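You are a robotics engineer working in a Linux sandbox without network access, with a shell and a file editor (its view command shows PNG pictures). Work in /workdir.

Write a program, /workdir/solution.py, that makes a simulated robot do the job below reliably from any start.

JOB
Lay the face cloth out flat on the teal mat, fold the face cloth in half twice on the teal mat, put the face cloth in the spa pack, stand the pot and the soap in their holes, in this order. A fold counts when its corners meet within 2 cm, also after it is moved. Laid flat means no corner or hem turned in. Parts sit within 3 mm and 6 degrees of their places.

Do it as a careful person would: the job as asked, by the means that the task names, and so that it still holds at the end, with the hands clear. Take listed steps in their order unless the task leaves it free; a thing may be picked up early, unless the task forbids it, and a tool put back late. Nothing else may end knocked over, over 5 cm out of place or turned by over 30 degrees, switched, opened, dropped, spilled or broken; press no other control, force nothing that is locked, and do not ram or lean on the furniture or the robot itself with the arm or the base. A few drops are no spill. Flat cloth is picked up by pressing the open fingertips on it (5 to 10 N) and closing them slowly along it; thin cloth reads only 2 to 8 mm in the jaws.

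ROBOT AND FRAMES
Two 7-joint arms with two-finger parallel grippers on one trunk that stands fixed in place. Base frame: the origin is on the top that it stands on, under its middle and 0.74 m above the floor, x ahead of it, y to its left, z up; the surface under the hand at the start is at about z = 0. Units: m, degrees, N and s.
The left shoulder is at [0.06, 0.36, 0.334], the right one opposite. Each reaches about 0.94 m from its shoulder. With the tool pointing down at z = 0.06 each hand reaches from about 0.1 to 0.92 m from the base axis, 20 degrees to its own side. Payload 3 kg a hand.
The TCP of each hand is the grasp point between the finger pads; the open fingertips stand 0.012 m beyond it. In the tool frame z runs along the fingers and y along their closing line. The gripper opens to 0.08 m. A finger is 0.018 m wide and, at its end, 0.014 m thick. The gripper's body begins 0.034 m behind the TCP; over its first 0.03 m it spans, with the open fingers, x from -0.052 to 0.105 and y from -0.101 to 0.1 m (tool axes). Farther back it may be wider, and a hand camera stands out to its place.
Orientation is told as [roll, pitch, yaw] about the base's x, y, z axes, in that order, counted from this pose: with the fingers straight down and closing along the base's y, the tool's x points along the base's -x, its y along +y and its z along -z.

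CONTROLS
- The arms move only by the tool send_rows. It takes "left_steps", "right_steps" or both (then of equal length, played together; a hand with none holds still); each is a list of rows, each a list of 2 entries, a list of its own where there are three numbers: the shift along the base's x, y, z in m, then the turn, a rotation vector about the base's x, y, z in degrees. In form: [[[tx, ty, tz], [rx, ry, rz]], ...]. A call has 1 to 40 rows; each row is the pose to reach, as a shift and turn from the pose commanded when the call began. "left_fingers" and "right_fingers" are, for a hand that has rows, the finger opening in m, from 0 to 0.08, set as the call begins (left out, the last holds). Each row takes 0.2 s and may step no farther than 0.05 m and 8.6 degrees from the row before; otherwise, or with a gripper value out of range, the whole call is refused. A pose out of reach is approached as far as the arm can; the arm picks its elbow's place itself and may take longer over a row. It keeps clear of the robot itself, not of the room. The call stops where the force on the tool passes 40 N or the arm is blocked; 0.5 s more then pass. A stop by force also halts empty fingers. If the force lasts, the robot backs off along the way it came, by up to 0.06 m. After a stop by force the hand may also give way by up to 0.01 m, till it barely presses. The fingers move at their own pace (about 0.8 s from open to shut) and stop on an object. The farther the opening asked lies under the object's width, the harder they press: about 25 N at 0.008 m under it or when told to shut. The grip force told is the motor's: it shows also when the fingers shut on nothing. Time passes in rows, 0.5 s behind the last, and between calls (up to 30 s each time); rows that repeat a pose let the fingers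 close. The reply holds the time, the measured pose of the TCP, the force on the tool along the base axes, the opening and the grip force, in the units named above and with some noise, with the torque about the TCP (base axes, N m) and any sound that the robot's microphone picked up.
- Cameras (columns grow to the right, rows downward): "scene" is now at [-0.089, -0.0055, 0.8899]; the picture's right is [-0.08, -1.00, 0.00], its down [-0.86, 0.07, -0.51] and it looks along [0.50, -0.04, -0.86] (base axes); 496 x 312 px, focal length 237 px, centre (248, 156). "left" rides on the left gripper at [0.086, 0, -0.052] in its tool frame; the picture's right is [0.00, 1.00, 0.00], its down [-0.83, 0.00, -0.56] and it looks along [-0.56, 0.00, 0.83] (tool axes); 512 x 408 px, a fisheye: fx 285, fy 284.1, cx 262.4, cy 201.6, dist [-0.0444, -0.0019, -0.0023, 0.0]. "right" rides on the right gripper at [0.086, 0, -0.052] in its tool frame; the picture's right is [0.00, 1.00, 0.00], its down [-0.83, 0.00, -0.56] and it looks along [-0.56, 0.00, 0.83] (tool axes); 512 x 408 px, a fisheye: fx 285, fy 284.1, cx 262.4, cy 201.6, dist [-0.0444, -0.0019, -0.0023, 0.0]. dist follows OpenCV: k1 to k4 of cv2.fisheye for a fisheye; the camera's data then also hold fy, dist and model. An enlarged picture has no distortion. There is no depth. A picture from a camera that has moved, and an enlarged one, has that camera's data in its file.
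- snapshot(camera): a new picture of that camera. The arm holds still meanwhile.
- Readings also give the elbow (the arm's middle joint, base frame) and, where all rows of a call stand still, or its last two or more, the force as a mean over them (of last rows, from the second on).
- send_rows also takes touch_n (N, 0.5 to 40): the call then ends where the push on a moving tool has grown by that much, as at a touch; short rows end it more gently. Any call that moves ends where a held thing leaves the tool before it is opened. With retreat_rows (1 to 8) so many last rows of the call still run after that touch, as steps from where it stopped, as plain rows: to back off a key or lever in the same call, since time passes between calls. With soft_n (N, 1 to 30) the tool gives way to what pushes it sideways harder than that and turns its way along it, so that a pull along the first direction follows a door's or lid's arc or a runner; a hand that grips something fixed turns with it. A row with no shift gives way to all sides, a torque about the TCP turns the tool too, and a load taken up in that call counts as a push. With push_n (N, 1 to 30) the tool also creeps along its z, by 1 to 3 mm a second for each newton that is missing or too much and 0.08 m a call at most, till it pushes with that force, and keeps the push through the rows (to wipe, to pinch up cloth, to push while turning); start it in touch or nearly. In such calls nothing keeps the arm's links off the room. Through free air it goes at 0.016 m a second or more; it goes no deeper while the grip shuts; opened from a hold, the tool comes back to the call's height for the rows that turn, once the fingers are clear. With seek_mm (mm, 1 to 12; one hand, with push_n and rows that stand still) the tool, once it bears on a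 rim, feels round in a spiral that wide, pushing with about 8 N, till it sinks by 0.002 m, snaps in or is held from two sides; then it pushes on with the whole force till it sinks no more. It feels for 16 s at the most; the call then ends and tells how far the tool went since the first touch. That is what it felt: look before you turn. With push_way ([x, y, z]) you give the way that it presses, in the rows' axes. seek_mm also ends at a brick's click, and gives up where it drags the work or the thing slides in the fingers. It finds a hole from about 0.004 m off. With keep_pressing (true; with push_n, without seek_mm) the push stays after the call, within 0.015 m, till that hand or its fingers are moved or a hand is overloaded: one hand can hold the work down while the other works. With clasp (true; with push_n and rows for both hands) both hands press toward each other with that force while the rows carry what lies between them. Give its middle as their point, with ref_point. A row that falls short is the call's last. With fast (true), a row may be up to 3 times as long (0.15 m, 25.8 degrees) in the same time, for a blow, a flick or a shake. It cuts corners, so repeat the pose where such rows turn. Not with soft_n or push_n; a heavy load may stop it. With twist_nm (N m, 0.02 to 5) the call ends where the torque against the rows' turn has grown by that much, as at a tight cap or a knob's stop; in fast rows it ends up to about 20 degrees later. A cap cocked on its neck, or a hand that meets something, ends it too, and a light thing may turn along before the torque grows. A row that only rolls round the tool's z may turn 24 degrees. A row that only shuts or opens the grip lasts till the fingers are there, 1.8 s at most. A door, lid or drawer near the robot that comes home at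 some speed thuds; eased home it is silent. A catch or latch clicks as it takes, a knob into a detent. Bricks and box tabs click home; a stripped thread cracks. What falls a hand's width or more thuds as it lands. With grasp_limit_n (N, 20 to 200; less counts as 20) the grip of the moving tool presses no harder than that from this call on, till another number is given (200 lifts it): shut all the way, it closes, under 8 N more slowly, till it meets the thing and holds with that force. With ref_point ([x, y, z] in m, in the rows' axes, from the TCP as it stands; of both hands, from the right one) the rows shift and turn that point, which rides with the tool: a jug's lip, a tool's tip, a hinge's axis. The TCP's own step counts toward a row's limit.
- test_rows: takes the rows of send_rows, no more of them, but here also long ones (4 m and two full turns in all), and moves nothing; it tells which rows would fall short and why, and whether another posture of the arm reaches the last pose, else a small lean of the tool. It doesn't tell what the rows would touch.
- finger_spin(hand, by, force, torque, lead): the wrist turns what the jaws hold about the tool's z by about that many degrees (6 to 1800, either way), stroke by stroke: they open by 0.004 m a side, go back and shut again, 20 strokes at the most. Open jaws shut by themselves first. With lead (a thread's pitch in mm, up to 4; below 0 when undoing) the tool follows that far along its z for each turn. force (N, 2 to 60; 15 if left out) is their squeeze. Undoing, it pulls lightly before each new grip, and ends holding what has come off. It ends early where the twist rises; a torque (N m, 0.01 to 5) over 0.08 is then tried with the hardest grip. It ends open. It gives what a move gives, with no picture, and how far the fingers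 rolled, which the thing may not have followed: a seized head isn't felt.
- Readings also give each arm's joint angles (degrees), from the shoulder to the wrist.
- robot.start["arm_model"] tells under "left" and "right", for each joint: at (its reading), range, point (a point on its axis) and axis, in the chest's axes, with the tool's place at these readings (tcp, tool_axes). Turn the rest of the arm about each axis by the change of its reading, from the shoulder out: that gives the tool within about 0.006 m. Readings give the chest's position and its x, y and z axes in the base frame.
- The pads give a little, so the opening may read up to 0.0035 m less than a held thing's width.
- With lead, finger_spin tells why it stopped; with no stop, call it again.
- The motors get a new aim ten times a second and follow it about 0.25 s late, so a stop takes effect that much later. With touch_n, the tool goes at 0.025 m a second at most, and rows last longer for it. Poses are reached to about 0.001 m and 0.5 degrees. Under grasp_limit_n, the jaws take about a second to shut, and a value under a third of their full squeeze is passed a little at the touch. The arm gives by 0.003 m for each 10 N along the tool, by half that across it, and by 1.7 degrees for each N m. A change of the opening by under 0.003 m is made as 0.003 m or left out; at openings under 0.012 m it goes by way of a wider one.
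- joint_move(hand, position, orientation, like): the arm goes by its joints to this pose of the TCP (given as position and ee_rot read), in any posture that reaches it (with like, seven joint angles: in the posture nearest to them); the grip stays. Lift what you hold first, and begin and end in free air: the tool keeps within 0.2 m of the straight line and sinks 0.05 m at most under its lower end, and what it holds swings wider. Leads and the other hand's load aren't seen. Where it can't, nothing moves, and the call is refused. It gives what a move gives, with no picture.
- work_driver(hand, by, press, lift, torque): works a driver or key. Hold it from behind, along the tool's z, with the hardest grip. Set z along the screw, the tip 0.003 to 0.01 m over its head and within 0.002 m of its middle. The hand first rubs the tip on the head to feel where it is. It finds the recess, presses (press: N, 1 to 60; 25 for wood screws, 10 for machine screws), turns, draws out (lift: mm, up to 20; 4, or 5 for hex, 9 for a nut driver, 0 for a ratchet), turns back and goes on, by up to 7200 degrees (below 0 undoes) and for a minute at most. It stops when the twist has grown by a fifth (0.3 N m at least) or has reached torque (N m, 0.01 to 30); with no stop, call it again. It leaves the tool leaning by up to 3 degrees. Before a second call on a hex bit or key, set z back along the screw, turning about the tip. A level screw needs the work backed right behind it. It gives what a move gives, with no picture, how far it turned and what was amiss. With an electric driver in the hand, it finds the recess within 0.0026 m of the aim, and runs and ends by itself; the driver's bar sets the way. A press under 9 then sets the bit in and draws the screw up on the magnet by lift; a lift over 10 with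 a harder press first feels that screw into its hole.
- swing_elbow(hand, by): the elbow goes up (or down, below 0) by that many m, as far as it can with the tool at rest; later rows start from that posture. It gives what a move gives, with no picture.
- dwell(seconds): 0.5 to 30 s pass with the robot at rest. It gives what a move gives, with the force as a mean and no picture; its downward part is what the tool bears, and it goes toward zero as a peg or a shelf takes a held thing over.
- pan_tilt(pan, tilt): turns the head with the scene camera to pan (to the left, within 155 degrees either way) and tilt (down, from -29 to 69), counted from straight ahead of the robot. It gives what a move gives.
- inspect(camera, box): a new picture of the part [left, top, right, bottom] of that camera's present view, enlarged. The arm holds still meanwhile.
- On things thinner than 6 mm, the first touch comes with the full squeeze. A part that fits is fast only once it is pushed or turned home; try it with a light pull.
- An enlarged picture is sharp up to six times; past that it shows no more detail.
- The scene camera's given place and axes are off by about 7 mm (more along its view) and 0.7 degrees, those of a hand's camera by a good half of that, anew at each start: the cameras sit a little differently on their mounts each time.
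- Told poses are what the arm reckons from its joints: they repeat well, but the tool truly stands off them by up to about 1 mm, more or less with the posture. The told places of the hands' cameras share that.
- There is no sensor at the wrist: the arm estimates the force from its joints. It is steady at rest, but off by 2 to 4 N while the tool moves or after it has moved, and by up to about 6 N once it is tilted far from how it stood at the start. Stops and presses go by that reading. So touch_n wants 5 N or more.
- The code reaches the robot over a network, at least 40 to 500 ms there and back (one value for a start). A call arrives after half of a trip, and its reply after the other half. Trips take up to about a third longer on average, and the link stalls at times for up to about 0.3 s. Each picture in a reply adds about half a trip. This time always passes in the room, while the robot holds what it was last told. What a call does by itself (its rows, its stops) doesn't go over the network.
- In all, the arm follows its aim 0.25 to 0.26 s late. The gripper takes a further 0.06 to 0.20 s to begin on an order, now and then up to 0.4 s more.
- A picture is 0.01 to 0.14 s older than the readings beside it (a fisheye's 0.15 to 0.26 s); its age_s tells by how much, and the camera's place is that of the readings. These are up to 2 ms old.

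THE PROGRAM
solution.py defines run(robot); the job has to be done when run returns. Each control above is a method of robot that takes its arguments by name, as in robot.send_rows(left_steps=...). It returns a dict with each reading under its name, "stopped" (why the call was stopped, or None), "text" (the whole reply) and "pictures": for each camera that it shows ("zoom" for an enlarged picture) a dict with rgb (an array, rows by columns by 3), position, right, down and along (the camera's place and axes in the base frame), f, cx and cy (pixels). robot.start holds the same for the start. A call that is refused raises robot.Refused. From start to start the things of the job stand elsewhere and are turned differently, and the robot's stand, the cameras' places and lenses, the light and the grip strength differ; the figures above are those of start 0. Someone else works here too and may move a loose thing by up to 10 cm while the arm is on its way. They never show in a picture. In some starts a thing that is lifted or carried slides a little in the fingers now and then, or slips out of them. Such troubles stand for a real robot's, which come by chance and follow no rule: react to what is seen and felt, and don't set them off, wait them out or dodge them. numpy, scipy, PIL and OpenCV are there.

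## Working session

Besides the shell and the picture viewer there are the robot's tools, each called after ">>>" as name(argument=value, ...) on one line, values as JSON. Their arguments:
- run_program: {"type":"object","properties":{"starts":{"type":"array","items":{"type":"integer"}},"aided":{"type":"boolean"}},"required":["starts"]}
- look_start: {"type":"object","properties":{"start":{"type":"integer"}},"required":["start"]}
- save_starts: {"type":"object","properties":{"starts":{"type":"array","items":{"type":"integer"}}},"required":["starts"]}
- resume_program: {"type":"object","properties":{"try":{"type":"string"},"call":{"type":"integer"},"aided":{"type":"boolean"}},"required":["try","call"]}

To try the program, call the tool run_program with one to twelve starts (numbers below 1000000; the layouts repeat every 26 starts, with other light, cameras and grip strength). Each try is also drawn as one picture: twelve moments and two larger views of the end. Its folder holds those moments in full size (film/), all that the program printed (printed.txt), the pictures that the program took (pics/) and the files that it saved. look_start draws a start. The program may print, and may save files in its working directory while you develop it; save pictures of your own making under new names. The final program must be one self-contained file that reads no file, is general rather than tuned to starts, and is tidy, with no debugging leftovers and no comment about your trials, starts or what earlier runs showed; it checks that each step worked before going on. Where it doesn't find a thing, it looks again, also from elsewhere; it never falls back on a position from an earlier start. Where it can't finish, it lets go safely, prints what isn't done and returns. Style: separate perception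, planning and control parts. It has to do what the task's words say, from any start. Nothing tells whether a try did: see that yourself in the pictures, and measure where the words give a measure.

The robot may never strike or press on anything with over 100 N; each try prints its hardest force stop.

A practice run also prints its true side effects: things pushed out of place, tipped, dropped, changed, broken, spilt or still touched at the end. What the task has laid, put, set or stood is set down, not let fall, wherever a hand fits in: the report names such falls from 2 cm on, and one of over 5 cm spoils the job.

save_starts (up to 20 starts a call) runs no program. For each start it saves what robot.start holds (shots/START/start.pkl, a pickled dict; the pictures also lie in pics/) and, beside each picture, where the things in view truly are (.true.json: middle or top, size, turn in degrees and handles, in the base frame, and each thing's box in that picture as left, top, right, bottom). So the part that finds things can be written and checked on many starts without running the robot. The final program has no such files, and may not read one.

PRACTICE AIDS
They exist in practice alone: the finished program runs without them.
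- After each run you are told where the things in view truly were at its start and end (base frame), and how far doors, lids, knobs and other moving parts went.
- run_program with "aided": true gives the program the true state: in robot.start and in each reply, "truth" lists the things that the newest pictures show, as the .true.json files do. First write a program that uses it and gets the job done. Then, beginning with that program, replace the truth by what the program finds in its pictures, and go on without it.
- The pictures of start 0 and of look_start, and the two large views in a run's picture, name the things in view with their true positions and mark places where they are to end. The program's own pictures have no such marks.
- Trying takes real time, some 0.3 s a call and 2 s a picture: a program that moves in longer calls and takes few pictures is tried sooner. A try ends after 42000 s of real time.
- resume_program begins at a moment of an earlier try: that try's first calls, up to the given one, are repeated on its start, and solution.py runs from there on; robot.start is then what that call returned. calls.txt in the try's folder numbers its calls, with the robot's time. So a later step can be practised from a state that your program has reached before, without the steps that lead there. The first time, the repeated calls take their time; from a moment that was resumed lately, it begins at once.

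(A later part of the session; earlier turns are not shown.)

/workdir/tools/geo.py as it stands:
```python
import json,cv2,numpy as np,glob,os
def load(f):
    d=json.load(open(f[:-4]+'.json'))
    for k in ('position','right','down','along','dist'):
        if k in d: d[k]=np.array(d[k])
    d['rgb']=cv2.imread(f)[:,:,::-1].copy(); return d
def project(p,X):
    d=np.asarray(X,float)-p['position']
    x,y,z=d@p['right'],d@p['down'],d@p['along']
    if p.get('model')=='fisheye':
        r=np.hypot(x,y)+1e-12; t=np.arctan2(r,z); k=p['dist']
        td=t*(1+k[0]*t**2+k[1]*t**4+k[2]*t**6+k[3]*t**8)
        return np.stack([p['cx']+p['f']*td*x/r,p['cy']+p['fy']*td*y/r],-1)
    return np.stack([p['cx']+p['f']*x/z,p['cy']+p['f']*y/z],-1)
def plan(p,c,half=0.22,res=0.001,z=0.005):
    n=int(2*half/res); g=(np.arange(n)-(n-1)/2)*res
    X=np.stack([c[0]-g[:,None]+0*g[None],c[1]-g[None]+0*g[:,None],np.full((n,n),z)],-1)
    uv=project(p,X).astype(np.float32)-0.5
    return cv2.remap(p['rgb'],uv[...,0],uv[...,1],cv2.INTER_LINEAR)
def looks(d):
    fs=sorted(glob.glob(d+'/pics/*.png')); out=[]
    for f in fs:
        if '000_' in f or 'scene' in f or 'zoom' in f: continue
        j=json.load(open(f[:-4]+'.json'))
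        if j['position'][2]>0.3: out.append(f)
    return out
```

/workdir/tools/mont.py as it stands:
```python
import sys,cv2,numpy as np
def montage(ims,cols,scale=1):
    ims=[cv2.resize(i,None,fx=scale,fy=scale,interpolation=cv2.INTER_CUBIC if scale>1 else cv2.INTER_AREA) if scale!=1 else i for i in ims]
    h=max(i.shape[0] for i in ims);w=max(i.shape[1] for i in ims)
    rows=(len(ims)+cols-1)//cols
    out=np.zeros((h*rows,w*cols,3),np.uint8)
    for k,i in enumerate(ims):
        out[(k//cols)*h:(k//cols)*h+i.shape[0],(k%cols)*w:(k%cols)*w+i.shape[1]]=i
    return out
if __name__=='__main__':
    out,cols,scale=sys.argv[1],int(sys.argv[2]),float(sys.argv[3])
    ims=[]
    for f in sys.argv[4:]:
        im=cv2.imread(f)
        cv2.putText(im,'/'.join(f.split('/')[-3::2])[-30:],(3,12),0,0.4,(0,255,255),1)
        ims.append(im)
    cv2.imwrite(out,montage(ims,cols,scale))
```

```bash
cd /workdir && cat src/parts/f_job.py
```

```text
# ======================================================================================
# The job
# ======================================================================================

class ClothWork:
    """Takes the cloth from its tray to the pack."""
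    LAYS = 30
    GAP_LIMITS = (0.0185, 0.0185, 0.019, 0.019, 0.0195, 0.0195, FOLD_TOLERANCE, np.inf, np.inf)

    def __init__(self, arms, lookout):
        self.arms, self.lookout = arms, lookout
        self.chance = np.random.default_rng(0)
        self.site = self.tray = self.pack = None
        self.tray_moved, self.tray_pushed = np.zeros(2), False
        self.last_held = []

    def choose_site(self):
        """A place near the mat's middle that leaves the fingers room beside the pack."""
        (x, y), self.pack = self.lookout.mat.centre, self.lookout.pack()
        beside_pack = self.pack.world(box_corners(PACK))[:, 1].min() - 0.195
        self.site = np.array([x, np.clip(beside_pack, y - 0.02, y + 0.01)])

    def see_tray(self):
        """Find the tray and note how far the last push took it; gives the cloth's outline if it is in there."""
        before = self.tray
        self.tray, cloth = self.lookout.tray()
        if self.tray_pushed:
            self.tray_moved += self.tray.centre - before.centre
        self.tray_pushed = False
        return cloth

    def shove_tray(self, wanted, tolerance):
        """Move the tray till the shift that is still wanted is small; gives the cloth's outline if it is in there."""
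        cloth = self.see_tray()
        for _ in range(3):
            shift = wanted()
            if length(shift) < tolerance:
                break
            path = shove_path(self.tray, shift)
            self.arms.visit('left', at_height(path[0], 0.065)['left'], 0.08)
            if not self.arms.feel_down(['left'], path[0]['left'][2]):
                self.tray_pushed = True
                self.lookout.last_seen['tray'] = replace(self.tray, centre=self.tray.centre + shift)
                with suppress(Setback):
                    self.arms.move(path, 0.02)
            cloth = self.see_tray()
        return cloth

    def clear_tray(self):
        return self.shove_tray(lambda: clearing_shift(self.tray, self.site), 0.011)

    def restore_tray(self):
        if length(self.tray_moved) > 0.025:
            self.shove_tray(lambda: -self.tray_moved, 0.025)
        if length(self.tray_moved) > 0.045:
            raise Setback('the tray is not back in its place')

    def set_down(self):
        """Lay whatever the hands still hold of the cloth on the mat."""
        holding = [hand for hand in HANDS if self.arms.holds(hand)]
        if holding:
            hand, other = holding[0], HANDS[holding[0] == 'left']
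            with suppress(Setback):
                self.arms.stay([other], 1, 0.05)
                self.arms.park([other])
            with suppress(Setback):
                self.drape(hand)

    def drape(self, hand):
        *lift, lay = draping_path(hand, self.arms.pose(hand), self.site)
        try:
            self.arms.carry(lift)
            self.arms.move([lay], 0.035)
        finally:
            self.let_go([hand])

    def let_go(self, hands, opening=0.05):
        self.arms.stay(hands, 1, opening)
        self.last_held = [self.arms.pose(hand)[:2] for hand in hands]

    def stretch(self, widest):
        """Draw the hands apart till the cloth between them is taut; gives the gap to keep."""
        left, right = self.arms.where(HANDS).values()
        self.arms.move([abreast((left + right)[:2] / 2, widest, left[2])], 0.005, touch_n=6)
        return length((self.arms.pose('left') - self.arms.pose('right'))[:2]) - 0.004

    def lay(self, way, gap, inset, release):
        start, *path = laying_path(self.site, way, gap, inset, release)
        self.arms.carry([start])
        self.arms.move(path, 0.035)
        self.let_go(HANDS)

    def first_in_reach(self, paths):
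        return next((path for path in paths if self.arms.can_follow(path)), None)

    def take_near_corner(self, near, far, opening):
        """The left hand takes the cloth's corner in the tray's near left angle, if it can reach it."""
        arms, tray = self.arms, self.tray
        arms.park(['right'])
        route = self.first_in_reach(arms.route({'left': pose(near, 0.02, tray.yaw + turn, pitch)})
                                    for turn, pitch in ((-90, 0), (90, 0), (-90, 20), (90, -15)))
        if route is None:
            arms.park(['left'])
            return
        arms.travel(at_height(route[-1], 0.12), opening)
        outline = cloth_in_tray(arms.look('left'), tray)
        if outline is None or length(tray_grip(tray, outline, 1) - near) > 0.025:
            raise Setback('the cloth has moved')
        arms.pinch(route[-1], opening, inward=tray.centre)
        pulls = [[at_height(route[-1], 0.07), {'left': pose(aside_of(near, far), 0.10, tray.yaw - turn)}]
                 for turn in (110, 150, 190, 250)]
        arms.carry(self.first_in_reach(pulls) or pulls[0], 0.03)

    def take_far_corner(self, far, opening):
        arms, tray = self.arms, self.tray
        arms.travel({'right': pose(far - tray.axes[1] * 0.03, 0.16, tray.yaw + 90)}, opening)
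        outline = cloth_in_tray(arms.look('right'), tray)
        if outline and length(tray_grip(tray, outline, -1) - far) < 0.04:
            far = tray_grip(tray, outline, -1)
        arms.pinch({'right': pose(far, 0, tray.yaw + 90)}, opening, inward=tray.centre)
        arms.carry([at_height(arms.where(['right']), 0.10)], 0.03)

    def lay_from_tray(self):
        """Take the two corners at the tray's left side, one after the other, and lay the cloth out."""
        outline = self.clear_tray()
        if outline is None:
            raise Setback('the cloth is not in the tray')
        near, far = tray_grip(self.tray, outline, 1), tray_grip(self.tray, outline, -1)
        self.take_near_corner(near, far, 0.036)
        self.take_far_corner(far, 0.04)
        if not self.arms.holds('left'):
            self.set_down()
            return
        left, right = (each[:2] for each in self.arms.where(HANDS).values())
        middle, gap, line = (left + right) / 2, length(left - right), nearest_turn(heading(left - right), 150)
        self.arms.carry([abreast(middle + (0.03, 0.04), gap, 0.22, line - 15),
                         abreast(middle + (0.05, 0.08), gap, 0.34, max(90, line - 35)),
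                         abreast(self.site - X * 0.14, gap, 0.34)])
        self.lay(1, self.stretch(0.29), 0.04, 0.065)

    def walls(self):
        return np.vstack([self.tray.world(box_outline(TRAY)[0]), self.pack.world(box_outline(PACK)[0])])

    def lay_again(self, outline, attempt, opening=0.036):
        """Take the cloth by what looks like a hem and lay it anew; failing that, draw it out by one corner."""
        arms = self.arms
        options = holds(outline, opening, self.walls(), self.last_held, lambda: self.chance.uniform(0, 0.3 * attempt))
        for hold in itertools.islice(options, 4 if outline.size[0] > 0.2 else 0):
            if arms.can_follow(arms.route(at_height(hold.waypoint, 0.02)) + lifting_path(hold, self.site)):
                self.last_held = [hold.left, hold.right]
                arms.pinch(hold.waypoint, opening, inward=outline.box.centre)
                hold = replace(hold, left=arms.pose('left')[:2], right=arms.pose('right')[:2])
                arms.carry(lifting_path(hold, self.site))
                gap = length(hold.left - hold.right) if hold.is_hem else self.stretch(0.31)
                self.lay(hold.laying_way, gap, 0.003 + opening / 2, 0.05)
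                return
        self.draw_out(outline)

    def draw_out(self, outline, opening=0.036):
        for spot, jaw_line in loose_spots(outline, opening, self.walls(), lambda: self.chance.uniform(0, 0.15)):
            hand = 'left' if spot[1] > self.site[1] - 0.12 else 'right'
            grip = {hand: pose(spot, 0.02, natural_yaw(hand, spot, heading(jaw_line) - 90, 180))}
            self.arms.make_way_for([hand])
            if self.arms.can_follow(self.arms.route(grip)):
                self.arms.pinch(grip, opening, inward=outline.box.centre)
                self.drape(hand)
                return
        raise Setback('the cloth lies out of reach')

    def lies_on_site(self, corners):
        frame = square_frame(corners)
        return abs(frame.yaw) < 20 and all(self.lookout.mat.covers(corner, (MAT, MAT)) for corner in corners)

    def flatten(self, outline):
        """Lay the cloth out till it is seen to lie flat on the mat; gives its outline and corners."""
        areas = []
        for attempt in itertools.count():
            corners = outline and flat_corners(outline, 0.004 * (attempt > 3))
            if corners is not None and self.lies_on_site(corners):
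                return outline, corners
            if attempt == self.LAYS:
                raise Setback('the cloth does not lie flat')
            areas.append(outline.area / CLOTH ** 2 if outline else 0)
            try:
                if outline is None or self.tray.covers(outline.box.centre, TRAY):
                    self.lay_from_tray()
                elif has_stalled(areas):
                    areas.clear()
                    self.draw_out(outline)
                else:
                    self.lay_again(outline, attempt)
            except Setback:
                self.set_down()
            outline = self.lookout.cloth(self.site)[0]

    def fold_once(self, outline, corners, frame):
        """Fold the flat cloth in half; gives the frame in which the strip should then lie."""
        grip, lift, lay = first_fold(outline, corners, frame, self.site)
        strip = Frame(self.site, 180 * round(frame.yaw / 180))
        self.arms.pinch(grip, 0.04)
        self.arms.carry(lift, 0.03)
        self.arms.move(lay, 0.025)
        self.let_go(HANDS)
        self.arms.shift(HANDS, raised(-0.05 * strip.axes[0], 0.002))
        return strip

    def fold_twice(self, place, side):
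        """Check the first fold and make the second; gives the frame in which the square should then lie."""
        for opening in (0.052, 0.06):
            strip = self.lookout.strip(place)
            check_strip(strip)
            self.arms.park(['right'])
            grip, path = second_fold(strip, side, opening)
            try:
                self.arms.pinch(grip, opening, 10, least=0.0068)
            except Setback:
                continue
            self.arms.move(path, 0.02)
            self.let_go(['left'], opening + 0.018)
            return Frame(strip.frame.world((0, -side * 0.085)), strip.frame.yaw)
        raise Setback('the fingers do not catch both layers of the strip')

    def smooth(self, square, side):
        above, down, along, up = smoothing_path(square, side)
        self.arms.visit('left', above['left'], 0.04)
        self.arms.move([down], 0.012)
        self.arms.move([along], 0.005)
        self.arms.move([up])

    def settle(self, place, side, limit):
        """Stroke the square smooth till its corners are seen to meet; gives its frame and the gap that is left."""
        for strokes_left in (2, 1, 0):
            square = self.lookout.square(place)
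            check_square(square)
            gap = np.inf if square.is_curled() else self.lookout.corners(square, -side).gap_on_mat()
            if gap < min(limit, FOLD_TOLERANCE) or not strokes_left:
                break
            self.smooth(square, side)
            place = square.frame
        if gap > limit:
            raise Setback('the corners do not meet after the second fold')
        return square.frame, gap

    def stow(self, place, side):
        """Take the square into the pack; gives the frame in which it should then lie."""
        self.pack = self.lookout.pack()
        bay = bay_frame(self.pack)
        grip, peel = stowing_grip(self.lookout.square(place), side)
        over, *draw = stowing_path(bay, side)
        self.arms.pinch(grip, 0.08, 12, least=0.012)
        self.arms.carry([*peel, over], 0.035)
        self.arms.move(draw, 0.015)
        self.arms.unpinch('left', 0.06, -0.012 * bay.axes[0])
        return Frame(bay.centre, bay.yaw + side * 90, BAY_FLOOR)

    def check_stowed(self, place, side, limit):
        """The square must lie in the bay and still be folded; gives the gap between its corners."""
        self.pack = self.lookout.pack()
        square = self.lookout.square(place)
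        check_square(square)
        check_in_bay(square, self.pack)
        gap = self.lookout.corners(square, -side).gap_in_pack()
        if gap > limit:
            raise Setback('the corners do not meet in the pack')
        return gap

    def carry_out(self):
        """Flatten, fold, fold and stow; whatever comes out badly sends the cloth back to the first step.

        The first rounds leave a margin for errors of sight, and the last ones keep the folds as they come.
        """
        self.choose_site()
        trouble = None
        for limit in self.GAP_LIMITS:
            outline, corners = self.flatten(trouble and self.lookout.cloth(self.site)[0])
            frame, side = folding_order(outline, corners)
            try:
                place = self.fold_twice(self.fold_once(outline, corners, frame), side)
                place, gap = self.settle(place, side, limit)
                gap = max(gap, self.check_stowed(self.stow(place, side), side, limit))
            except Setback as setback:
                trouble = setback
                self.set_down()
                continue
            if gap > FOLD_TOLERANCE:
                print('Not done: the cloth is in the pack, but its corners are not seen to meet within 2 cm')
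            return
        raise trouble


class PartWork:
    """Stands the pot or the soap in its hole."""
    TRIES = 6

    def __init__(self, arms, lookout, part):
        self.arms, self.lookout, self.part = arms, lookout, part
        self.pack = None

    def obstacles(self):
        points = [self.pack.world(box_outline(PACK)[0])]
        if self.part is POT:
            with suppress(Setback):
                points.append(self.lookout.part(SOAP).world(SOAP.outline()[0]))
        return np.vstack(points)

    def choose_grasp(self, frame, obstacles, opening):
        liked = seating_yaw(self.pack, self.part)
        for hand in HANDS:
            self.arms.make_way_for([hand])
            for yaw in grasping_yaws(hand, self.part, frame, obstacles, opening, liked):
                first, *rest = grasping_path(hand, frame, yaw)
                if self.arms.can_follow(self.arms.route(first) + rest):
                    return hand, yaw
        raise Setback(f'the {self.part.name} is out of reach')

    def pick(self, hand, frame, yaw, opening):
        """Grasp the part; gives how it is seen to sit in the fingers."""
        arms, part = self.arms, self.part
        arms.travel(grasping_path(hand, frame, yaw)[0])
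        frame, share = fit_part([arms.look(hand)], part, frame)
        if not part.is_round:
            yaw = nearest_turn(frame.yaw - 90, yaw, 180)
        arms.move(grasping_path(hand, frame, yaw)[1:2], opening=opening)
        again, share_again = fit_part([arms.look(hand)], part, frame)
        if min(share, share_again) < 0.45 or length(again.centre - frame.centre) > 0.006:
            raise Setback(f'the {part.name} has moved')
        arms.feel_down([hand], frame.z + GRIP_HEIGHT)
        if arms.pose(hand)[2] > frame.z + GRIP_HEIGHT + 0.005:
            raise Setback(f'the fingers do not fit round the {part.name}')
        arms.stay([hand], 3, 0, grasp_limit_n=20)
        if abs(arms.width(hand) - part.size[0]) > 0.004:
            self.let_go(hand)
            raise Setback(f'the fingers missed the {part.name}')
        return self.lookout.held(hand, part)

    def sink(self):
        """Lower the part till it bears on something; gives how far it then stands above the hole's floor."""
        seated = HOLE_FLOOR + GRIP_HEIGHT
        self.arms.feel_down(['left'], seated - 0.002)
        return self.arms.pose('left')[2] - seated

    def rub_in(self):
        """Press the part down and move it to and fro along the jaws, so that an end on the rim slips off."""
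        here = self.arms.pose('left')
        self.arms.send(solo('left', *[here + (*unit(here[3]) * shift, 0, 0, 0, 0)
                                      for shift in (0, 0.002, 0.004, 0.002, -0.001, -0.004, -0.002, 0)]), push_n=6)

    def insert(self, grasped):
        arms, part = self.arms, self.part
        here, yaw = arms.pose('left'), seating_yaw(self.pack, part)
        places = way_to_hole(self.pack, part, here[:2])
        arms.carry(carrying_path('left', places, here[3], yaw), 0.03)
        held = self.lookout.held('left', part)
        slide = 0.0 if held is None or grasped is None else held[0] - grasped[0]
        goal = places[-1] - unit(yaw) * slide * (abs(slide) > 0.0025)
        arms.move(solo('left', pose(goal, 0.06, yaw)), 0.01)
        proud = self.sink()
        if proud > 0.009:
            arms.stay(['left'], 3, push_n=8, seek_mm=5)
            proud = self.sink()
        if proud > 0.003:
            self.rub_in()
            proud = self.sink()
        if proud > 0.009:
            raise Setback(f'the {part.name} does not go into its hole')
        self.let_go('left')

    def let_go(self, hand):
        self.arms.stay([hand], 3, min(self.arms.width(hand) + 0.008, 0.08))
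        self.arms.rise([hand], 0.04)
        self.lookout.last_seen[self.part.name] = Frame(self.arms.pose(hand)[:2])

    def set_on_mat(self, hand):
        """Set the held part down where the left hand takes it with ease."""
        here, handy = self.arms.pose(hand), self.lookout.mat.world((-0.08, 0.08))
        places = [here[:2], handy]
        if self.pack.covers(here[:2], PACK):
            places[1:] = way_to_hole(self.pack, self.part, handy)[-2::-1]
        try:
            self.arms.carry(carrying_path(hand, places, here[3], heading(handy - SHOULDER[hand])), 0.03)
        finally:
            self.arms.feel_down([hand], GRIP_HEIGHT - 0.005)
            self.let_go(hand)

    def is_seated(self):
        """Whether the part is seen at its hole and its top is felt to be as low as it belongs."""
        arms, part, pack = self.arms, self.part, self.pack
        hole, yaw = pack.world(part.hole), seating_yaw(pack, part)
        frame, share = fit_part([self.lookout.close_up(hole, yaw)], part, Frame(hole, pack.yaw, HOLE_FLOOR))
        if share < 0.4 or length(frame.centre - hole) > 0.008:
            return False
        top = HOLE_FLOOR + part.height + FINGERTIP
        arms.move(solo('left', pose(hole, top + 0.025, yaw)), opening=0)
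        touched = arms.feel_down(['left'], top - 0.004)
        felt = arms.pose('left')[2]
        arms.rise(['left'], 0.04)
        return touched and felt < top + 0.003

    def attempt(self):
        """One go at bringing the part home; tells whether it sits in its hole afterwards."""
        part = self.part
        self.pack = self.lookout.pack()
        obstacles, frame = self.obstacles(), self.lookout.part(part)
        at_hole = length(frame.centre - self.pack.world(part.hole)) < 0.008
        if at_hole and self.is_seated():
            return True
        if not at_hole:
            self.pack = self.lookout.hole(self.pack, part)
        in_pack = self.pack.covers(frame.centre, PACK)
        frame = replace(frame, z=max(frame.z, HOLE_FLOOR) if in_pack else 0.0)
        opening = part.size[0] + (0.01 if in_pack else 0.018)
        hand, yaw = self.choose_grasp(frame, obstacles, opening)
        grasped = self.pick(hand, frame, yaw, opening)
        if hand == 'right' or at_hole:
            self.set_on_mat(hand)
            return False
        self.insert(grasped)
        return self.is_seated()

    def carry_out(self):
        trouble = Setback(f'the {self.part.name} does not sit in its hole')
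        for _ in range(self.TRIES):
            try:
                if self.attempt():
                    return
            except Setback as setback:
                trouble = setback
                for hand in filter(self.arms.holds, HANDS):
                    with suppress(Setback):
                        self.set_on_mat(hand)
        raise trouble


def work_through(*steps):
    """Do the steps in their order; where one fails, stop and tell what is left undone."""
    for index, (name, step) in enumerate(steps):
        try:
            step()
        except Exception as trouble:
            print(f'Not done: {name} ({trouble})', *(f'Not done: {later}' for later, _ in steps[index + 1:]), sep='\n')
            return


def run(robot):
    arms = Arms(robot)
    lookout = Lookout(arms)
    cloth = ClothWork(arms, lookout)
    work_through(('find the mat', lookout.survey),
                 ('lay out, fold and stow the cloth', cloth.carry_out),
                 ('stand the pot in its hole', PartWork(arms, lookout, POT).carry_out),
                 ('stand the soap in its hole', PartWork(arms, lookout, SOAP).carry_out))
    work_through(('put the tray back', cloth.restore_tray))
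    work_through(('take the hands clear', arms.park))
```

```bash
cd /workdir && cat src/parts/z_dev.py; cat src/x45.py; echo ------; cat src/x46.py; ls src tools
```

```text
# ---- development wrapper (not part of the program) ----
import os, pickle, time, traceback
DEV = dict(n=0, rec=[], tag='', truth={}, log=open('log.txt', 'w'), arms=None, start=int(os.getcwd().split('start')[-1]))
def say(*a):
    t = DEV['arms'].state['t'] if DEV['arms'] else 0
    DEV['log'].write(f"{DEV['n']:4d} {t:6.1f} " + ' '.join(str(x) for x in a) + '\n'); DEV['log'].flush()
def mm(v): return np.round(np.asarray(v, float) * 1000).astype(int).tolist()
def true(name, key='centre'): return next((t for t in DEV['truth'] if t['name'] == name and key in t), None)
def cloth_truth():
    t = true('face cloth')
    if not t: return ''
    c = np.array(t['own_corners']); xy = c[:, :2]
    far = max(length(a - b) for a in xy for b in xy)
    if t['lies_open'] > 0.65: d = 'sides %s mid %s' % (mm([length(xy[i] - xy[i - 1]) for i in range(4)]), mm(xy.mean(0)))
    elif far > 0.1: d = 'c0-c3 %s c1-c2 %s' % (mm(c[0] - c[3]), mm(c[1] - c[2]))
    else: d = 'x %s y %s z %s SPREAD %d' % (mm(xy[:, 0] - xy[:, 0].mean()), mm(xy[:, 1] - xy[:, 1].mean()), mm(c[:, 2]), round(far * 1000))
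    return 'TRUE open %.2f top %d %s' % (t['lies_open'], t['top_z'] * 1000, d)
_call = Arms.call
def call(self, control, **kw):
    DEV['arms'] = self; DEV['n'] += 1
    r = _call(self, control, **kw)
    if r.get('pictures'):
        DEV['truth'] = r.get('truth') or []
        cam = kw.get('camera')
        DEV['rec'].append(dict(n=DEV['n'], t=self.state['t'], control=control, camera=cam, tag=DEV['tag'], truth=DEV['truth'], width=self.width('left'),
                               pose=self.pose(cam) if cam in HANDS else None))
    for l in r['text'].split('\n'):
        if l and not l.startswith(('t:', 'left_', 'right_', 'left j', 'right j', 'chest', 'head', 'truth', 'stops so far', 'every row')) and 'changed by as much' not in l and control not in ('snapshot', 'inspect'):
            say('   TXT', control, l[:170])
    return r
Arms.call = call
_init = Setback.__init__
_print = print
def print(*a, **k): _print(*a, **k); say('PRINT', *a); e = traceback.format_exc(); 'Setback' in e.split('\n')[-2] or say('ERROR', e)
def _sinit(self, *a): _init(self, *a); say('SETBACK', *a)
Setback.__init__ = _sinit
def dump():
    pickle.dump(dict(rec=DEV['rec'], notes=DEV.get('notes', []), cams={k: (c.cast, c.mount) for k, c in DEV['arms'].cameras.items()}), open('rec.pkl', 'wb'))
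def wrap(cls, name, after=None, tag=False):
    f = getattr(cls, name)
    def g(self, *a, **k):
        if tag: DEV['tag'] = name; say('>>', name)
        r = f(self, *a, **k)
        if after:
            try: after(self, r, *a, **k)
            except Setback: raise
            except Exception: say('DEVERR', traceback.format_exc())
        return r
    setattr(cls, name, g)
def fr(f): return '%s %.1f z%.1f' % (np.round(f.centre * 1000, 1).tolist(), f.yaw, f.z * 1000)
def tr(name):
    t = true(name); return 'TRUE %s %s tilt %s foot %s' % (mm(t['centre'][:2]), t['yaw'], t['tilt'], t['foot_top_z'][0]) if t else ''
FULL = {'pot': 'night cream pot', 'soap': 'boxed soap'}
def zoom(view, cam, point, half):
    px = view.project(raised(point + box_corners((2 * half, 2 * half)), 0.012)); lo, hi = px.min(0), px.max(0)
    box = [int(max(lo[0], 0)), int(max(lo[1], 0)), int(min(hi[0], 511)), int(min(hi[1], 407))]
    if box[2] - box[0] > 20 and box[3] - box[1] > 20: DEV['arms'].call('inspect', camera=cam, box=box)
def stack_text(s): return 'size %s area %.3f at %s' % (mm(s.outline.size), s.outline.area / 0.09, fr(s.frame))
def after_cloth(self, r, *a):
    o = r[0]
    say('cloth area %.3f' % (o.area / 0.09), 'corners', [(mm(c.point), round(c.angle)) for c in o.corners], 'flat' if flat_corners(o) is not None else '', cloth_truth()); dump()
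def after_square(self, s, guess):
    say('stack', 5 if guess.z else 4, stack_text(s), 'CURLED' if s.is_curled() else '', cloth_truth())
    if true('face cloth'): log_square('pack' if guess.z else 'mat', s.frame, DEV['side'])
    dump()
def after_strip(self, s, *a):
    say('RES fold1', stack_text(s), 'w', mm([s.extent(0, 1, l) + s.extent(0, -1, l) for l in (0.12, -0.12)]), cloth_truth())
    if true('face cloth'): log_strip('final', s.frame, DEV['side'])
def after_pinch(self, r, grip, *a, **k):
    say('pinch', *['%s %s w%.1f g%.0f' % (h[0], mm(self.pose(h)[:3]), self.width(h) * 1000, self.state[h + '_grip_force']) for h in grip])
wrap(Lookout, 'survey', lambda s, r: say('mat', fr(s.mat), true('teal mat', 'top')), True)
wrap(Lookout, 'pack', lambda s, r: say('pack', fr(r), tr('spa pack')))
wrap(Lookout, 'hole', lambda s, r, p, part: say('hole', fr(r), 'same' if r is p else '', tr('spa pack')))
wrap(Lookout, 'tray', lambda s, r: say('tray', fr(r[0]), bool(r[1]), tr('face cloth tray')))
wrap(Lookout, 'part', lambda s, r, p: say(p.name, fr(r), tr(FULL[p.name])))
wrap(Lookout, 'held', lambda s, r, h, p: say('held', None if r is None else np.round(r * 1000, 1), 'tcp', np.round(s.arms.pose(h)[:4] * [1000, 1000, 1000, 1], 1).tolist(), tr(FULL[p.name])))
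def after_corners(self, r, stack, side):
    hands = {"left": side}
    DEV.setdefault('notes', []).append(dict(n=DEV['n'], kind='corners', count=4, centre=stack.frame.centre, yaw=stack.frame.yaw, top=stack.top, hands=dict(hands), tips={h: stack.frame.world(stack.tip(s)) for h, s in hands.items()}, order=DEV.get('order'), layers=DEV.get('layers'))); dump()
wrap(Lookout, 'corners', after_corners)
wrap(Lookout, 'cloth', after_cloth); wrap(Lookout, 'square', after_square); wrap(Lookout, 'strip', after_strip); wrap(Arms, 'pinch', after_pinch)
wrap(Arms, 'feel_down', lambda s, r, hands, floor: DEV['tag'] in ('insert', 'is_seated', 'pick') and say('felt', r, round(s.pose(hands[0])[2] * 1000, 1), 'torque', s.state[hands[0] + '_torque']))
wrap(Arms, 'gather', lambda s, r, hands, p: say('gather', *['%s %s w%.1f g%.0f' % (h[0], mm(s.pose(h)[:3]), s.width(h) * 1000, s.state[h + '_grip_force']) for h in hands]))
wrap(Arms, 'carry', lambda s, r, path, *a: say('carried', *['%s w%.1f g%.0f' % (h[0], s.width(h) * 1000, s.state[h + '_grip_force']) for h in path[0]]))
for _n in ('lay_from_tray', 'lay_again', 'draw_out', 'drape', 'restore_tray'): wrap(ClothWork, _n, None, True)
wrap(ClothWork, 'stretch', lambda s, r, w: say('stretched', mm(r)))
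wrap(ClothWork, 'flatten', lambda s, r, *a: say('RES flat', cloth_truth()))
_order = folding_order
def folding_order(outline, corners):
    frame, side = _order(outline, corners); DEV['side'] = side; way = int(np.sign(frame.axes[0][0]))
    if true('face cloth'):
        name, best = note_class(way); DEV['layers'] = DEV['order'][::side]; say('CLASS', name, 'side', side, 'way', way, 'layers', DEV['layers'], 'warp', mm(warp(outline, corners)))
    return frame, side
for _n in ('fold_once', 'fold_twice', 'smooth', 'stow'): wrap(ClothWork, _n, None, True)
wrap(ClothWork, 'check_stowed', lambda s, r, *a: say('RES ACCEPTED', tr('spa pack')))
for _n in ('gap_on_mat', 'gap_in_pack'): wrap(Corners, _n, lambda s, r: say('GAP %.1f' % (r * 1000), 'heights', sorted(round(float(k[2]) * 1000, 1) for k in s.standing_out)))
wrap(PartWork, 'set_on_mat', None, True); wrap(PartWork, 'rub_in', lambda s, r: say('rubbed')); wrap(Arms, 'unwind', None, True); wrap(PartWork, 'pick', None, True); wrap(PartWork, 'insert', None, True)
def after_seated(s, r):
    t, p = true(FULL[s.part.name]), true('spa pack')
    say('RES seated', s.part.name, r, tr(FULL[s.part.name]), t and p and np.round((Frame(np.array(p['centre'][:2]), p['yaw']).local(t['centre'][:2]) - s.part.hole) * 1000, 1)); dump()
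wrap(PartWork, 'is_seated', after_seated, True)


# ---- experiment helpers ----
def own():
    t = true('face cloth')
    if not t: raise Setback('no truth')
    return np.array(t['own_corners'])
def offsets(frame, side):
    q = own()[DEV['layers']]; d = (q[:, :2] - q[1, :2]) @ frame.axes.T * (1, -side)
    return q, d, max(length(a - b) for a in d for b in d)
def log_square(tag, frame, side):
    q, d, S = offsets(frame, side)
    say('LAY %-7s top %2d at %s x %s u %s z %s S %d' % (tag, true('face cloth')['top_z'] * 1000, mm(frame.local(q[1, :2]) * (1, -side)), mm(d[:, 0]), mm(d[:, 1]), mm(q[:, 2]), round(S * 1000)))
    return S
def log_strip(tag, frame, side):
    br, tr, tl, bl = own()[DEV['order']][:, :2]; M = frame.axes; e = {1: M @ (bl - tl), -1: M @ (br - tr)}
    say('STR %-22s %s top %2d side %d bottom %s moving %s still %s' % (tag, ''.join(map(str, DEV['order'])), true('face cloth')['top_z'] * 1000, side, mm(frame.local((bl + br) / 2) * (1, side)), mm(e[side] * (1, side)), mm(e[-side] * (1, side))))
    return e[side] * (1, side), e[-side] * (1, side)
def note_class(way):
    c = own(); d = (c[:, :2] - c[:, :2].mean(0)) * way; f = lambda a, b: int(np.argmax(d @ (a, b)))
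    order = DEV['order'] = [f(-1, -1), f(1, -1), f(1, 1), f(-1, 1)]; name = ''.join(map(str, order))
    return name, (1 if name in ('1230', '3012', '3210', '1032') else -1)
_run = run
def run(robot):
    t0 = time.time()
    try: _run(robot)
    except Exception: say('ERROR', traceback.format_exc()); raise
    finally:
        say('END real %d s' % (time.time() - t0))
        if DEV['arms']: dump()


# ---- experiment 45 ----
class Late(Exception): pass
_check, _settle, _again, _part = ClothWork.check_stowed, ClothWork.settle, Lookout.cloth, PartWork.carry_out
def check(self, place, side, limit): return _check(self, place, side, np.inf if self.arms.state['t'] > 600 else limit)
def settle(self, place, side, limit): return _settle(self, place, side, np.inf if self.arms.state['t'] > 600 else limit)
def cloth(self, near):
    if self.arms.state['t'] > 780 and DEV['tag'] != 'fold_once': raise Late('out of time')
    return _again(self, near)
def part(self):
    if self.arms.state['t'] > 900: raise Late('out of time')
    _part(self)
ClothWork.check_stowed, ClothWork.settle, Lookout.cloth, PartWork.carry_out = check, settle, cloth, part
------


# ---- experiment 46: parts let go over walls and hole edges, then viewed ----
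POT_AT = [(0.131, -0.0516), (0.136, -0.0516), (0.147, -0.0516), (0.152, -0.0516), (0.156, -0.0516), (0.111, -0.0516), (0.116, -0.0516), (0.121, -0.0516), (0.126, -0.048), (0.143, -0.03), (0.1033, -0.04), (0.066, -0.0516)]
SOAP_AT = [(0.1033, 0.046), (0.1033, 0.056), (0.1033, 0.076), (0.1033, 0.091), (0.1033, 0.106), (0.1033, 0.121), (0.1033, 0.136), (0.109, 0.036), (0.115, 0.04), (0.135, 0.036), (0.15, 0.036), (0.098, 0.042)]
def _run(robot):
    arms = Arms(robot); lookout = Lookout(arms); lookout.survey(); k = DEV['start'] % 13
    for part, at in ((POT, POT_AT[k]), (SOAP, SOAP_AT[k])):
        work = PartWork(arms, lookout, part)
        for _ in range(3):
            try:
                work.pack = pack = lookout.pack(); frame = replace(lookout.part(part), z=0.0); opening = part.size[0] + 0.018
                hand, yaw = work.choose_grasp(frame, pack.world(box_outline(PACK)[0]), opening); work.pick(hand, frame, yaw, opening)
                here = arms.pose('left'); places = way_to_hole(pack, part, here[:2]); places[-1] = pack.world(at)
                arms.carry(carrying_path('left', places, here[3], seating_yaw(pack, part)), 0.03)
                arms.stay(['left'], 4, part.size[0] + 0.02); arms.rise(['left'], 0.05)
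                break
            except Setback: pass
        lookout.above(pack.world(at)); t = true(FULL[part.name]); point = np.array(t['centre'][:2])
        say('RES dropped', part.name, at, t, mm(pack.local(point)))
        yaw = heading(point - SHOULDER['left'])
        for off, z in (((0, -0.06), 0.15), ((0, 0.06), 0.15), ((0, 0.11), 0.11), ((-0.08, 0), 0.11), ((0, -0.11), 0.11), ((0.06, 0), 0.11)):
            with suppress(Setback):
                arms.visit('left', overhead(Frame(point, yaw).world(off), z, yaw))
            arms.look('left')
        say('RES viewed', part.name); dump()
src:
built38.py
common.py
first.py
lab.py
p1.py
p10.py
p11.py
p2.py
p3.py
p4.py
p5.py
p6.py
p7.py
p8.py
p9.py
parts
parts21
parts26
parts27
parts31
parts32
parts35
parts37
parts38
parts45
probe_base.py
t.py
x21.py
x22.py
x26.py
x27.py
x31.py
x32.py
x33.py
x35.py
x36.py
x38.py
x45.py
x46.py
xcommon.py
xp.py
xprobe.py
xr.py
xt.py

tools:
build.sh
corners.py
dry.py
ed.py
expo.py
film.py
flats.py
folds.py
gaps.py
geo.py
lab.sh
last.sh
lay.sh
lies.py
looks.py
mont.py
off.py
oldset.py
over.py
plans.py
res.sh
show.py
sil.py
stacks.py
stows.py
strips.py
trans.py
tri.py
zooms.py
```

```bash
cd /workdir && cat tools/lies.py; for f in runs/046_start*/log.txt; do echo $f; grep "RES dropped" $f | cut -c1-330; done
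```

```text
import sys,time; sys.path.insert(0,'/workdir/tools')
from off import *
np.set_printoptions(precision=1,suppress=True,linewidth=200)
FULL={'pot':'night cream pot','soap':'boxed soap'}; pick=eval(sys.argv[1]); ims=[]
for R in runs(46):
  for part in (M.POT,M.SOAP):
    for n,l in R.lines('RES viewed '+part.name):
        if (R.start,part.name)==(236,'soap') or len(sys.argv)>2 and part.name!=sys.argv[2]: continue
        rs=[r for r in R.rec if r['n']<=n][-6:]; t=next(filter(None,(tru(q,FULL[part.name]) for q in rs))); vs=[R.view(rs[i]) for i in pick]
        sp=[M.spot_part(v,part,part.height) for v in vs]; near=np.median([s.centre for s in sp if s],0) if any(sp) else np.array(t['centre'][:2])+0.01
        t0=time.time(); L=M.fit_lie(vs,part,near)
        print(R.start,part.name,'spots',sum(s is not None for s in sp),(near-t['centre'][:2])*1000,'err',(L.middle-t['centre'])*1000,'tilt %.0f true %s'%(L.tilt,t['tilt']),'lean %.0f'%M.heading(L.axes[2]),'%.1fs'%(time.time()-t0),np.array(M.DBG),flush=True)
runs/046_start234/log.txt
  42   60.2 RES dropped pot (0.131, -0.0516) {'name': 'night cream pot', 'centre': [0.639, 0.34, 0.032], 'size': [0.035, 0.035, 0.032], 'yaw': 117.0, 'tilt': 55, 'foot_top_z': [0.004, 0.06]} [100, -52]
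  87  116.7 RES dropped soap (0.1033, 0.046) {'name': 'boxed soap', 'centre': [0.545, 0.35, 0.029], 'size': [0.033, 0.085, 0.027], 'yaw': 86.0, 'tilt': 11, 'foot_top_z': [0.008, 0.05]} [103, 43]
runs/046_start235/log.txt
  88  120.9 RES dropped pot (0.136, -0.0516) {'name': 'night cream pot', 'centre': [0.619, 0.451, 0.031], 'size': [0.035, 0.035, 0.032], 'yaw': -75.0, 'tilt': 139, 'foot_top_z': [0.005, 0.056]} [109, -55]
 178  213.3 RES dropped soap (0.1033, 0.056) {'name': 'boxed soap', 'centre': [0.514, 0.445, 0.036], 'size': [0.033, 0.085, 0.027], 'yaw': 89.0, 'tilt': 0, 'foot_top_z': [0.022, 0.049]} [103, 54]
runs/046_start236/log.txt
  61   77.5 RES dropped pot (0.147, -0.0516) {'name': 'night cream pot', 'centre': [0.529, 0.271, 0.017], 'size': [0.035, 0.035, 0.032], 'yaw': -178.0, 'tilt': 89, 'foot_top_z': [-0.002, 0.037]} [175, -51]
 183  239.6 RES dropped soap (0.1033, 0.076) {'name': 'boxed soap', 'centre': [0.693, 0.361, 0.238], 'size': [0.033, 0.085, 0.027], 'yaw': -90.0, 'tilt': 25, 'foot_top_z': [0.208, 0.268]} [113, 126]
runs/046_start237/log.txt
  42   59.3 RES dropped pot (0.152, -0.0516) {'name': 'night cream pot', 'centre': [0.637, 0.512, 0.017], 'size': [0.035, 0.035, 0.032], 'yaw': 0.0, 'tilt': 89, 'foot_top_z': [-0.004, 0.039]} [171, -51]
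 120  148.8 RES dropped soap (0.1033, 0.091) {'name': 'boxed soap', 'centre': [0.501, 0.449, 0.039], 'size': [0.033, 0.085, 0.027], 'yaw': 87.0, 'tilt': 27, 'foot_top_z': [0.008, 0.071]} [102, 83]
runs/046_start239/log.txt
  61   96.2 RES dropped pot (0.111, -0.0516) {'name': 'night cream pot', 'centre': [0.504, 0.285, 0.03], 'size': [0.035, 0.035, 0.032], 'yaw': 95.0, 'tilt': 35, 'foot_top_z': [0.007, 0.054]} [100, -52]
 112  167.9 RES dropped soap (0.1033, 0.121) {'name': 'boxed soap', 'centre': [0.683, 0.256, 0.036], 'size': [0.033, 0.085, 0.027], 'yaw': -99.0, 'tilt': 37, 'foot_top_z': [0.0, 0.073]} [102, 129]
runs/046_start240/log.txt
  42   63.9 RES dropped pot (0.116, -0.0516) {'name': 'night cream pot', 'centre': [0.635, 0.45, 0.038], 'size': [0.035, 0.035, 0.032], 'yaw': 93.0, 'tilt': 0, 'foot_top_z': [0.022, 0.054]} [115, -51]
  87  118.3 RES dropped soap (0.1033, 0.136) {'name': 'boxed soap', 'centre': [0.444, 0.471, 0.032], 'size': [0.033, 0.085, 0.027], 'yaw': 80.0, 'tilt': 29, 'foot_top_z': [0.0, 0.065]} [104, 140]
runs/046_start241/log.txt
  61   78.2 RES dropped pot (0.121, -0.0516) {'name': 'night cream pot', 'centre': [0.628, 0.459, 0.038], 'size': [0.035, 0.035, 0.032], 'yaw': -49.0, 'tilt': 0, 'foot_top_z': [0.022, 0.054]} [122, -53]
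 106  121.9 RES dropped soap (0.109, 0.036) {'name': 'boxed soap', 'centre': [0.54, 0.439, 0.028], 'size': [0.033, 0.085, 0.027], 'yaw': 92.0, 'tilt': 29, 'foot_top_z': [0.008, 0.048]} [103, 35]
runs/046_start242/log.txt
  42   57.8 RES dropped pot (0.126, -0.048) {'name': 'night cream pot', 'centre': [0.621, 0.448, 0.032], 'size': [0.035, 0.035, 0.032], 'yaw': 48.0, 'tilt': 130, 'foot_top_z': [0.003, 0.06]} [105, -52]
  87  103.8 RES dropped soap (0.115, 0.04) {'name': 'boxed soap', 'centre': [0.53, 0.461, 0.036], 'size': [0.033, 0.085, 0.027], 'yaw': -93.0, 'tilt': 0, 'foot_top_z': [0.022, 0.049]} [115, 40]
runs/046_start243/log.txt
  92  155.1 RES dropped pot (0.143, -0.03) {'name': 'night cream pot', 'centre': [0.597, 0.485, 0.051], 'size': [0.035, 0.035, 0.032], 'yaw': 100.0, 'tilt': 0, 'foot_top_z': [0.035, 0.067]} [143, -31]
 137  220.7 RES dropped soap (0.135, 0.036) {'name': 'boxed soap', 'centre': [0.535, 0.428, 0.035], 'size': [0.033, 0.085, 0.027], 'yaw': 115.0, 'tilt': 148, 'foot_top_z': [0.008, 0.062]} [92, 32]
runs/046_start245/log.txt
  42   53.5 RES dropped pot (0.066, -0.0516) {'name': 'night cream pot', 'centre': [0.531, 0.312, 0.038], 'size': [0.035, 0.035, 0.032], 'yaw': 101.0, 'tilt': 0, 'foot_top_z': [0.022, 0.054]} [67, -53]
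  87   99.8 RES dropped soap (0.098, 0.042) {'name': 'boxed soap', 'centre': [0.628, 0.289, 0.036], 'size': [0.033, 0.085, 0.027], 'yaw': 94.0, 'tilt': 0, 'foot_top_z': [0.022, 0.049]} [97, 42]
runs/046_start264/log.txt
  86  112.3 RES dropped pot (0.156, -0.0516) {'name': 'night cream pot', 'centre': [0.63, 0.538, 0.017], 'size': [0.035, 0.035, 0.032], 'yaw': -6.0, 'tilt': 89, 'foot_top_z': [-0.003, 0.038]} [199, -51]
 134  165.2 RES dropped soap (0.1033, 0.106) {'name': 'boxed soap', 'centre': [0.471, 0.447, 0.049], 'size': [0.033, 0.085, 0.027], 'yaw': -91.0, 'tilt': 0, 'foot_top_z': [0.035, 0.062]} [104, 105]
runs/046_start270/log.txt
  42   67.4 RES dropped pot (0.1033, -0.04) {'name': 'night cream pot', 'centre': [0.593, 0.45, 0.038], 'size': [0.035, 0.035, 0.032], 'yaw': 83.0, 'tilt': 0, 'foot_top_z': [0.022, 0.054]} [110, -22]
  87  128.6 RES dropped soap (0.15, 0.036) {'name': 'boxed soap', 'centre': [0.539, 0.507, 0.017], 'size': [0.033, 0.085, 0.027], 'yaw': 126.0, 'tilt': 90, 'foot_top_z': [0.0, 0.033]} [163, 36]
```

```bash
cd /workdir && cat tools/off.py tools/ed.py; grep -n -i -B12 -A12 "joint 4" runs/046_start236/log.txt | head -80
```

```text
"""Offline helpers: load the program's parts and saved pictures."""
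import sys,glob,json,os,types,numpy as np,cv2
sys.path.insert(0,'/workdir/tools')
from geo import load
from mont import montage
from scipy.spatial.transform import Rotation as Rot
M=types.ModuleType('M'); sys.modules['M']=M
exec(compile(''.join(open(f).read() for f in sorted(glob.glob('/workdir/src/parts/[a-y]_*.py'))),'main','exec'),M.__dict__)
CAM=np.array([[0,1,0],[-0.829,0,-0.559],[-0.559,0,0.829]]); DOWN=np.diag([-1.,1,-1])
def view(f,cams):
    p=load(f); kind=f[:-4].split('_')[-1]
    if kind in('scene','zoom'): return M.View(p,cams['scene'])
    T=np.array([p['right'],p['down'],p['along']]).T@CAM
    return M.View(p,cams[kind],Rot.from_matrix(T@DOWN))
def cams(): return {k:M.Camera() for k in('scene','left','right')}
def truth(s,n,k='centre'):
    return next((t for t in json.load(open(f'/workdir/shots/{s%26}/pics/000_scene.true.json'))['things'] if t['name']==n and k in t),None)
def plan(v,c,half,res,z):
    n=int(2*half/res); g=(np.arange(n)-(n-1)/2)*res
    X=np.stack([c[0]-g[:,None]+0*g[None],c[1]-g[None]+0*g[:,None],np.full((n,n),z)],-1)
    uv=v.project(X).astype(np.float32)-0.5
    im=cv2.remap(np.asarray(v.picture['rgb'],np.uint8),uv[...,0],uv[...,1],cv2.INTER_CUBIC)[:,:,::-1].copy()
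    return im,(lambda p:(int(round((c[1]-p[1])/res+(n-1)/2)),int(round((c[0]-p[0])/res+(n-1)/2))))
import pickle
class Run:
    """A try made with the development wrapper."""
    def __init__(s,d):
        s.d=d if d.startswith('/') else '/workdir/runs/'+d; s.start=int(s.d.split('start')[-1]); R=pickle.load(open(s.d+'/rec.pkl','rb')); s.rec=R['rec']; s.notes=R.get('notes')
        s.cams={k:M.Camera(c,m) for k,(c,m) in R['cams'].items()}; s.log=open(s.d+'/log.txt').read().split('\n')
        fs=sorted((f for f in glob.glob(s.d+'/pics/*.png') if not os.path.basename(f).startswith('000_')),key=lambda f:int(os.path.basename(f).split('_')[0]))
        if 'VAR 0' in s.log[0]: fs=fs[-len(s.rec):]
        for r,f in zip(s.rec,fs):
            assert f[:-4].split('_')[-1]==('zoom' if r['control']=='inspect' else r['camera']),(f,r['n'],r['camera'])
            r['file']=f
    def file(s,r): return r['file']
    def view(s,r): return M.View(load(s.file(r)),s.cams[r['camera']],None if r['pose'] is None else M.orientation(r['pose']))
    def at(s,n): return next(r for r in s.rec if r['n']==n)
    def lines(s,pat):
        import re; return [(int(l[:4]),l) for l in s.log if re.search(pat,l) and l[:4].strip().isdigit()]
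def tru(r,name,key='centre'): return next((t for t in r['truth'] if t['name']==name and key in t),None)
def runs(*ns): return [Run(d) for n in ns for d in sorted(glob.glob('/workdir/runs/%03d_start*'%n),key=lambda d:int(d.split('start')[-1])) if os.path.exists(d+'/rec.pkl')]
P = '/workdir/src/parts/'
def sub(name, old, new):
    s = open(P + name).read(); assert s.count(old) == 1, (name, old, s.count(old)); open(P + name, 'w').write(s.replace(old, new))
def between(name, first, last, new):
    s = open(P + name).read(); a = s.index(first); b = s.index(last, a) if last else len(s); open(P + name, 'w').write(s[:a] + new + s[b:])
8-  44   53.9 pot [468.2, 226.1] 0.0 z1.7 TRUE [468, 226] 105.0 tilt 0 foot 0.0
9-  45   53.9 >> pick
10-  52   63.4 felt False 27.6 torque [-0.03, -0.2, 0.06]
11-  55   66.8 held [0.1 0.5] tcp [467.6, 226.6, 27.8, -80.6] TRUE [468, 226] 105.0 tilt 0 foot 0.0
12-  56   69.8 carried l w33.7 g17
13-  61   77.5 RES dropped pot (0.147, -0.0516) {'name': 'night cream pot', 'centre': [0.529, 0.271, 0.017], 'size': [0.035, 0.035, 0.032], 'yaw': -178.0, 'tilt': 89, 'foot_top_z': [-0.002, 0.037]} [175, -51]
14-  79   95.4 RES viewed pot
15-  82   98.6 pack [550.6, 451.5] 279.4 z0.0 TRUE [551, 452] -81.0 tilt 0 foot 0.0
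16-  89  105.5 soap [347.0, 321.0] -52.4 z2.4 TRUE [347, 320] -52.0 tilt 0 foot 0.0
17-  90  105.5 >> pick
18-  97  114.4 felt False 27.4 torque [-0.34, 0.04, -0.03]
19- 100  118.0 held [0.4 0.7] tcp [346.6, 320.8, 27.4, 37.9] TRUE [346, 321] -52.0 tilt 0 foot 0.0
20: 101  119.5    TXT send_rows left hand out of reach, approached as far as the arm can: row 2 (row 2: joint 4 at its end (1 is at the shoulder); short by 0.01 m and 0.0 degrees)
21- 101  119.5 SETBACK a pose is out of reach
22: 102  120.5    TXT send_rows left hand out of reach, approached as far as the arm can: row 1 (row 1: joint 4 at its end (1 is at the shoulder); short by 0.036 m and 0.0 degrees)
23- 102  120.5 SETBACK a pose is out of reach
24- 102  120.5 >> unwind
25: 103  121.3    TXT send_rows left hand out of reach, approached as far as the arm can: row 1 (row 1: joint 4 at its end (1 is at the shoulder); short by 0.033 m and 0.0 degrees)
26- 103  121.3 SETBACK a pose is out of reach
27- 107  127.9 pack [550.4, 451.7] 279.4 z0.0 TRUE [551, 452] -81.0 tilt 0 foot 0.0
28- 139  166.8    TXT send_rows left hand out of reach, approached as far as the arm can: row 5 (row 5: the arm is stretched; short by 0.04 m and 4.0 degrees)
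29- 139  166.8 SETBACK a pose is out of reach
30- 139  166.8 >> unwind
31- 142  178.1    TXT send_rows left hand out of reach, approached as far as the arm can: row 21 (row 21: the arm is stretched; short by 0.042 m and 2.0 degrees)
32- 142  178.1 SETBACK a pose is out of reach
33- 145  183.7 pack [550.4, 451.7] 279.4 z0.0 TRUE [551, 452] -81.0 tilt 0 foot 0.0
34- 177  223.1    TXT send_rows left hand out of reach, approached as far as the arm can: row 5 (row 5: the arm is stretched; short by 0.039 m and 4.0 degrees)
35- 177  223.1 SETBACK a pose is out of reach
36- 177  223.1 >> unwind
37- 180  233.6    TXT send_rows left hand out of reach, approached as far as the arm can: row 21 (row 21: the arm is stretched; short by 0.04 m and 2.0 degrees)
```

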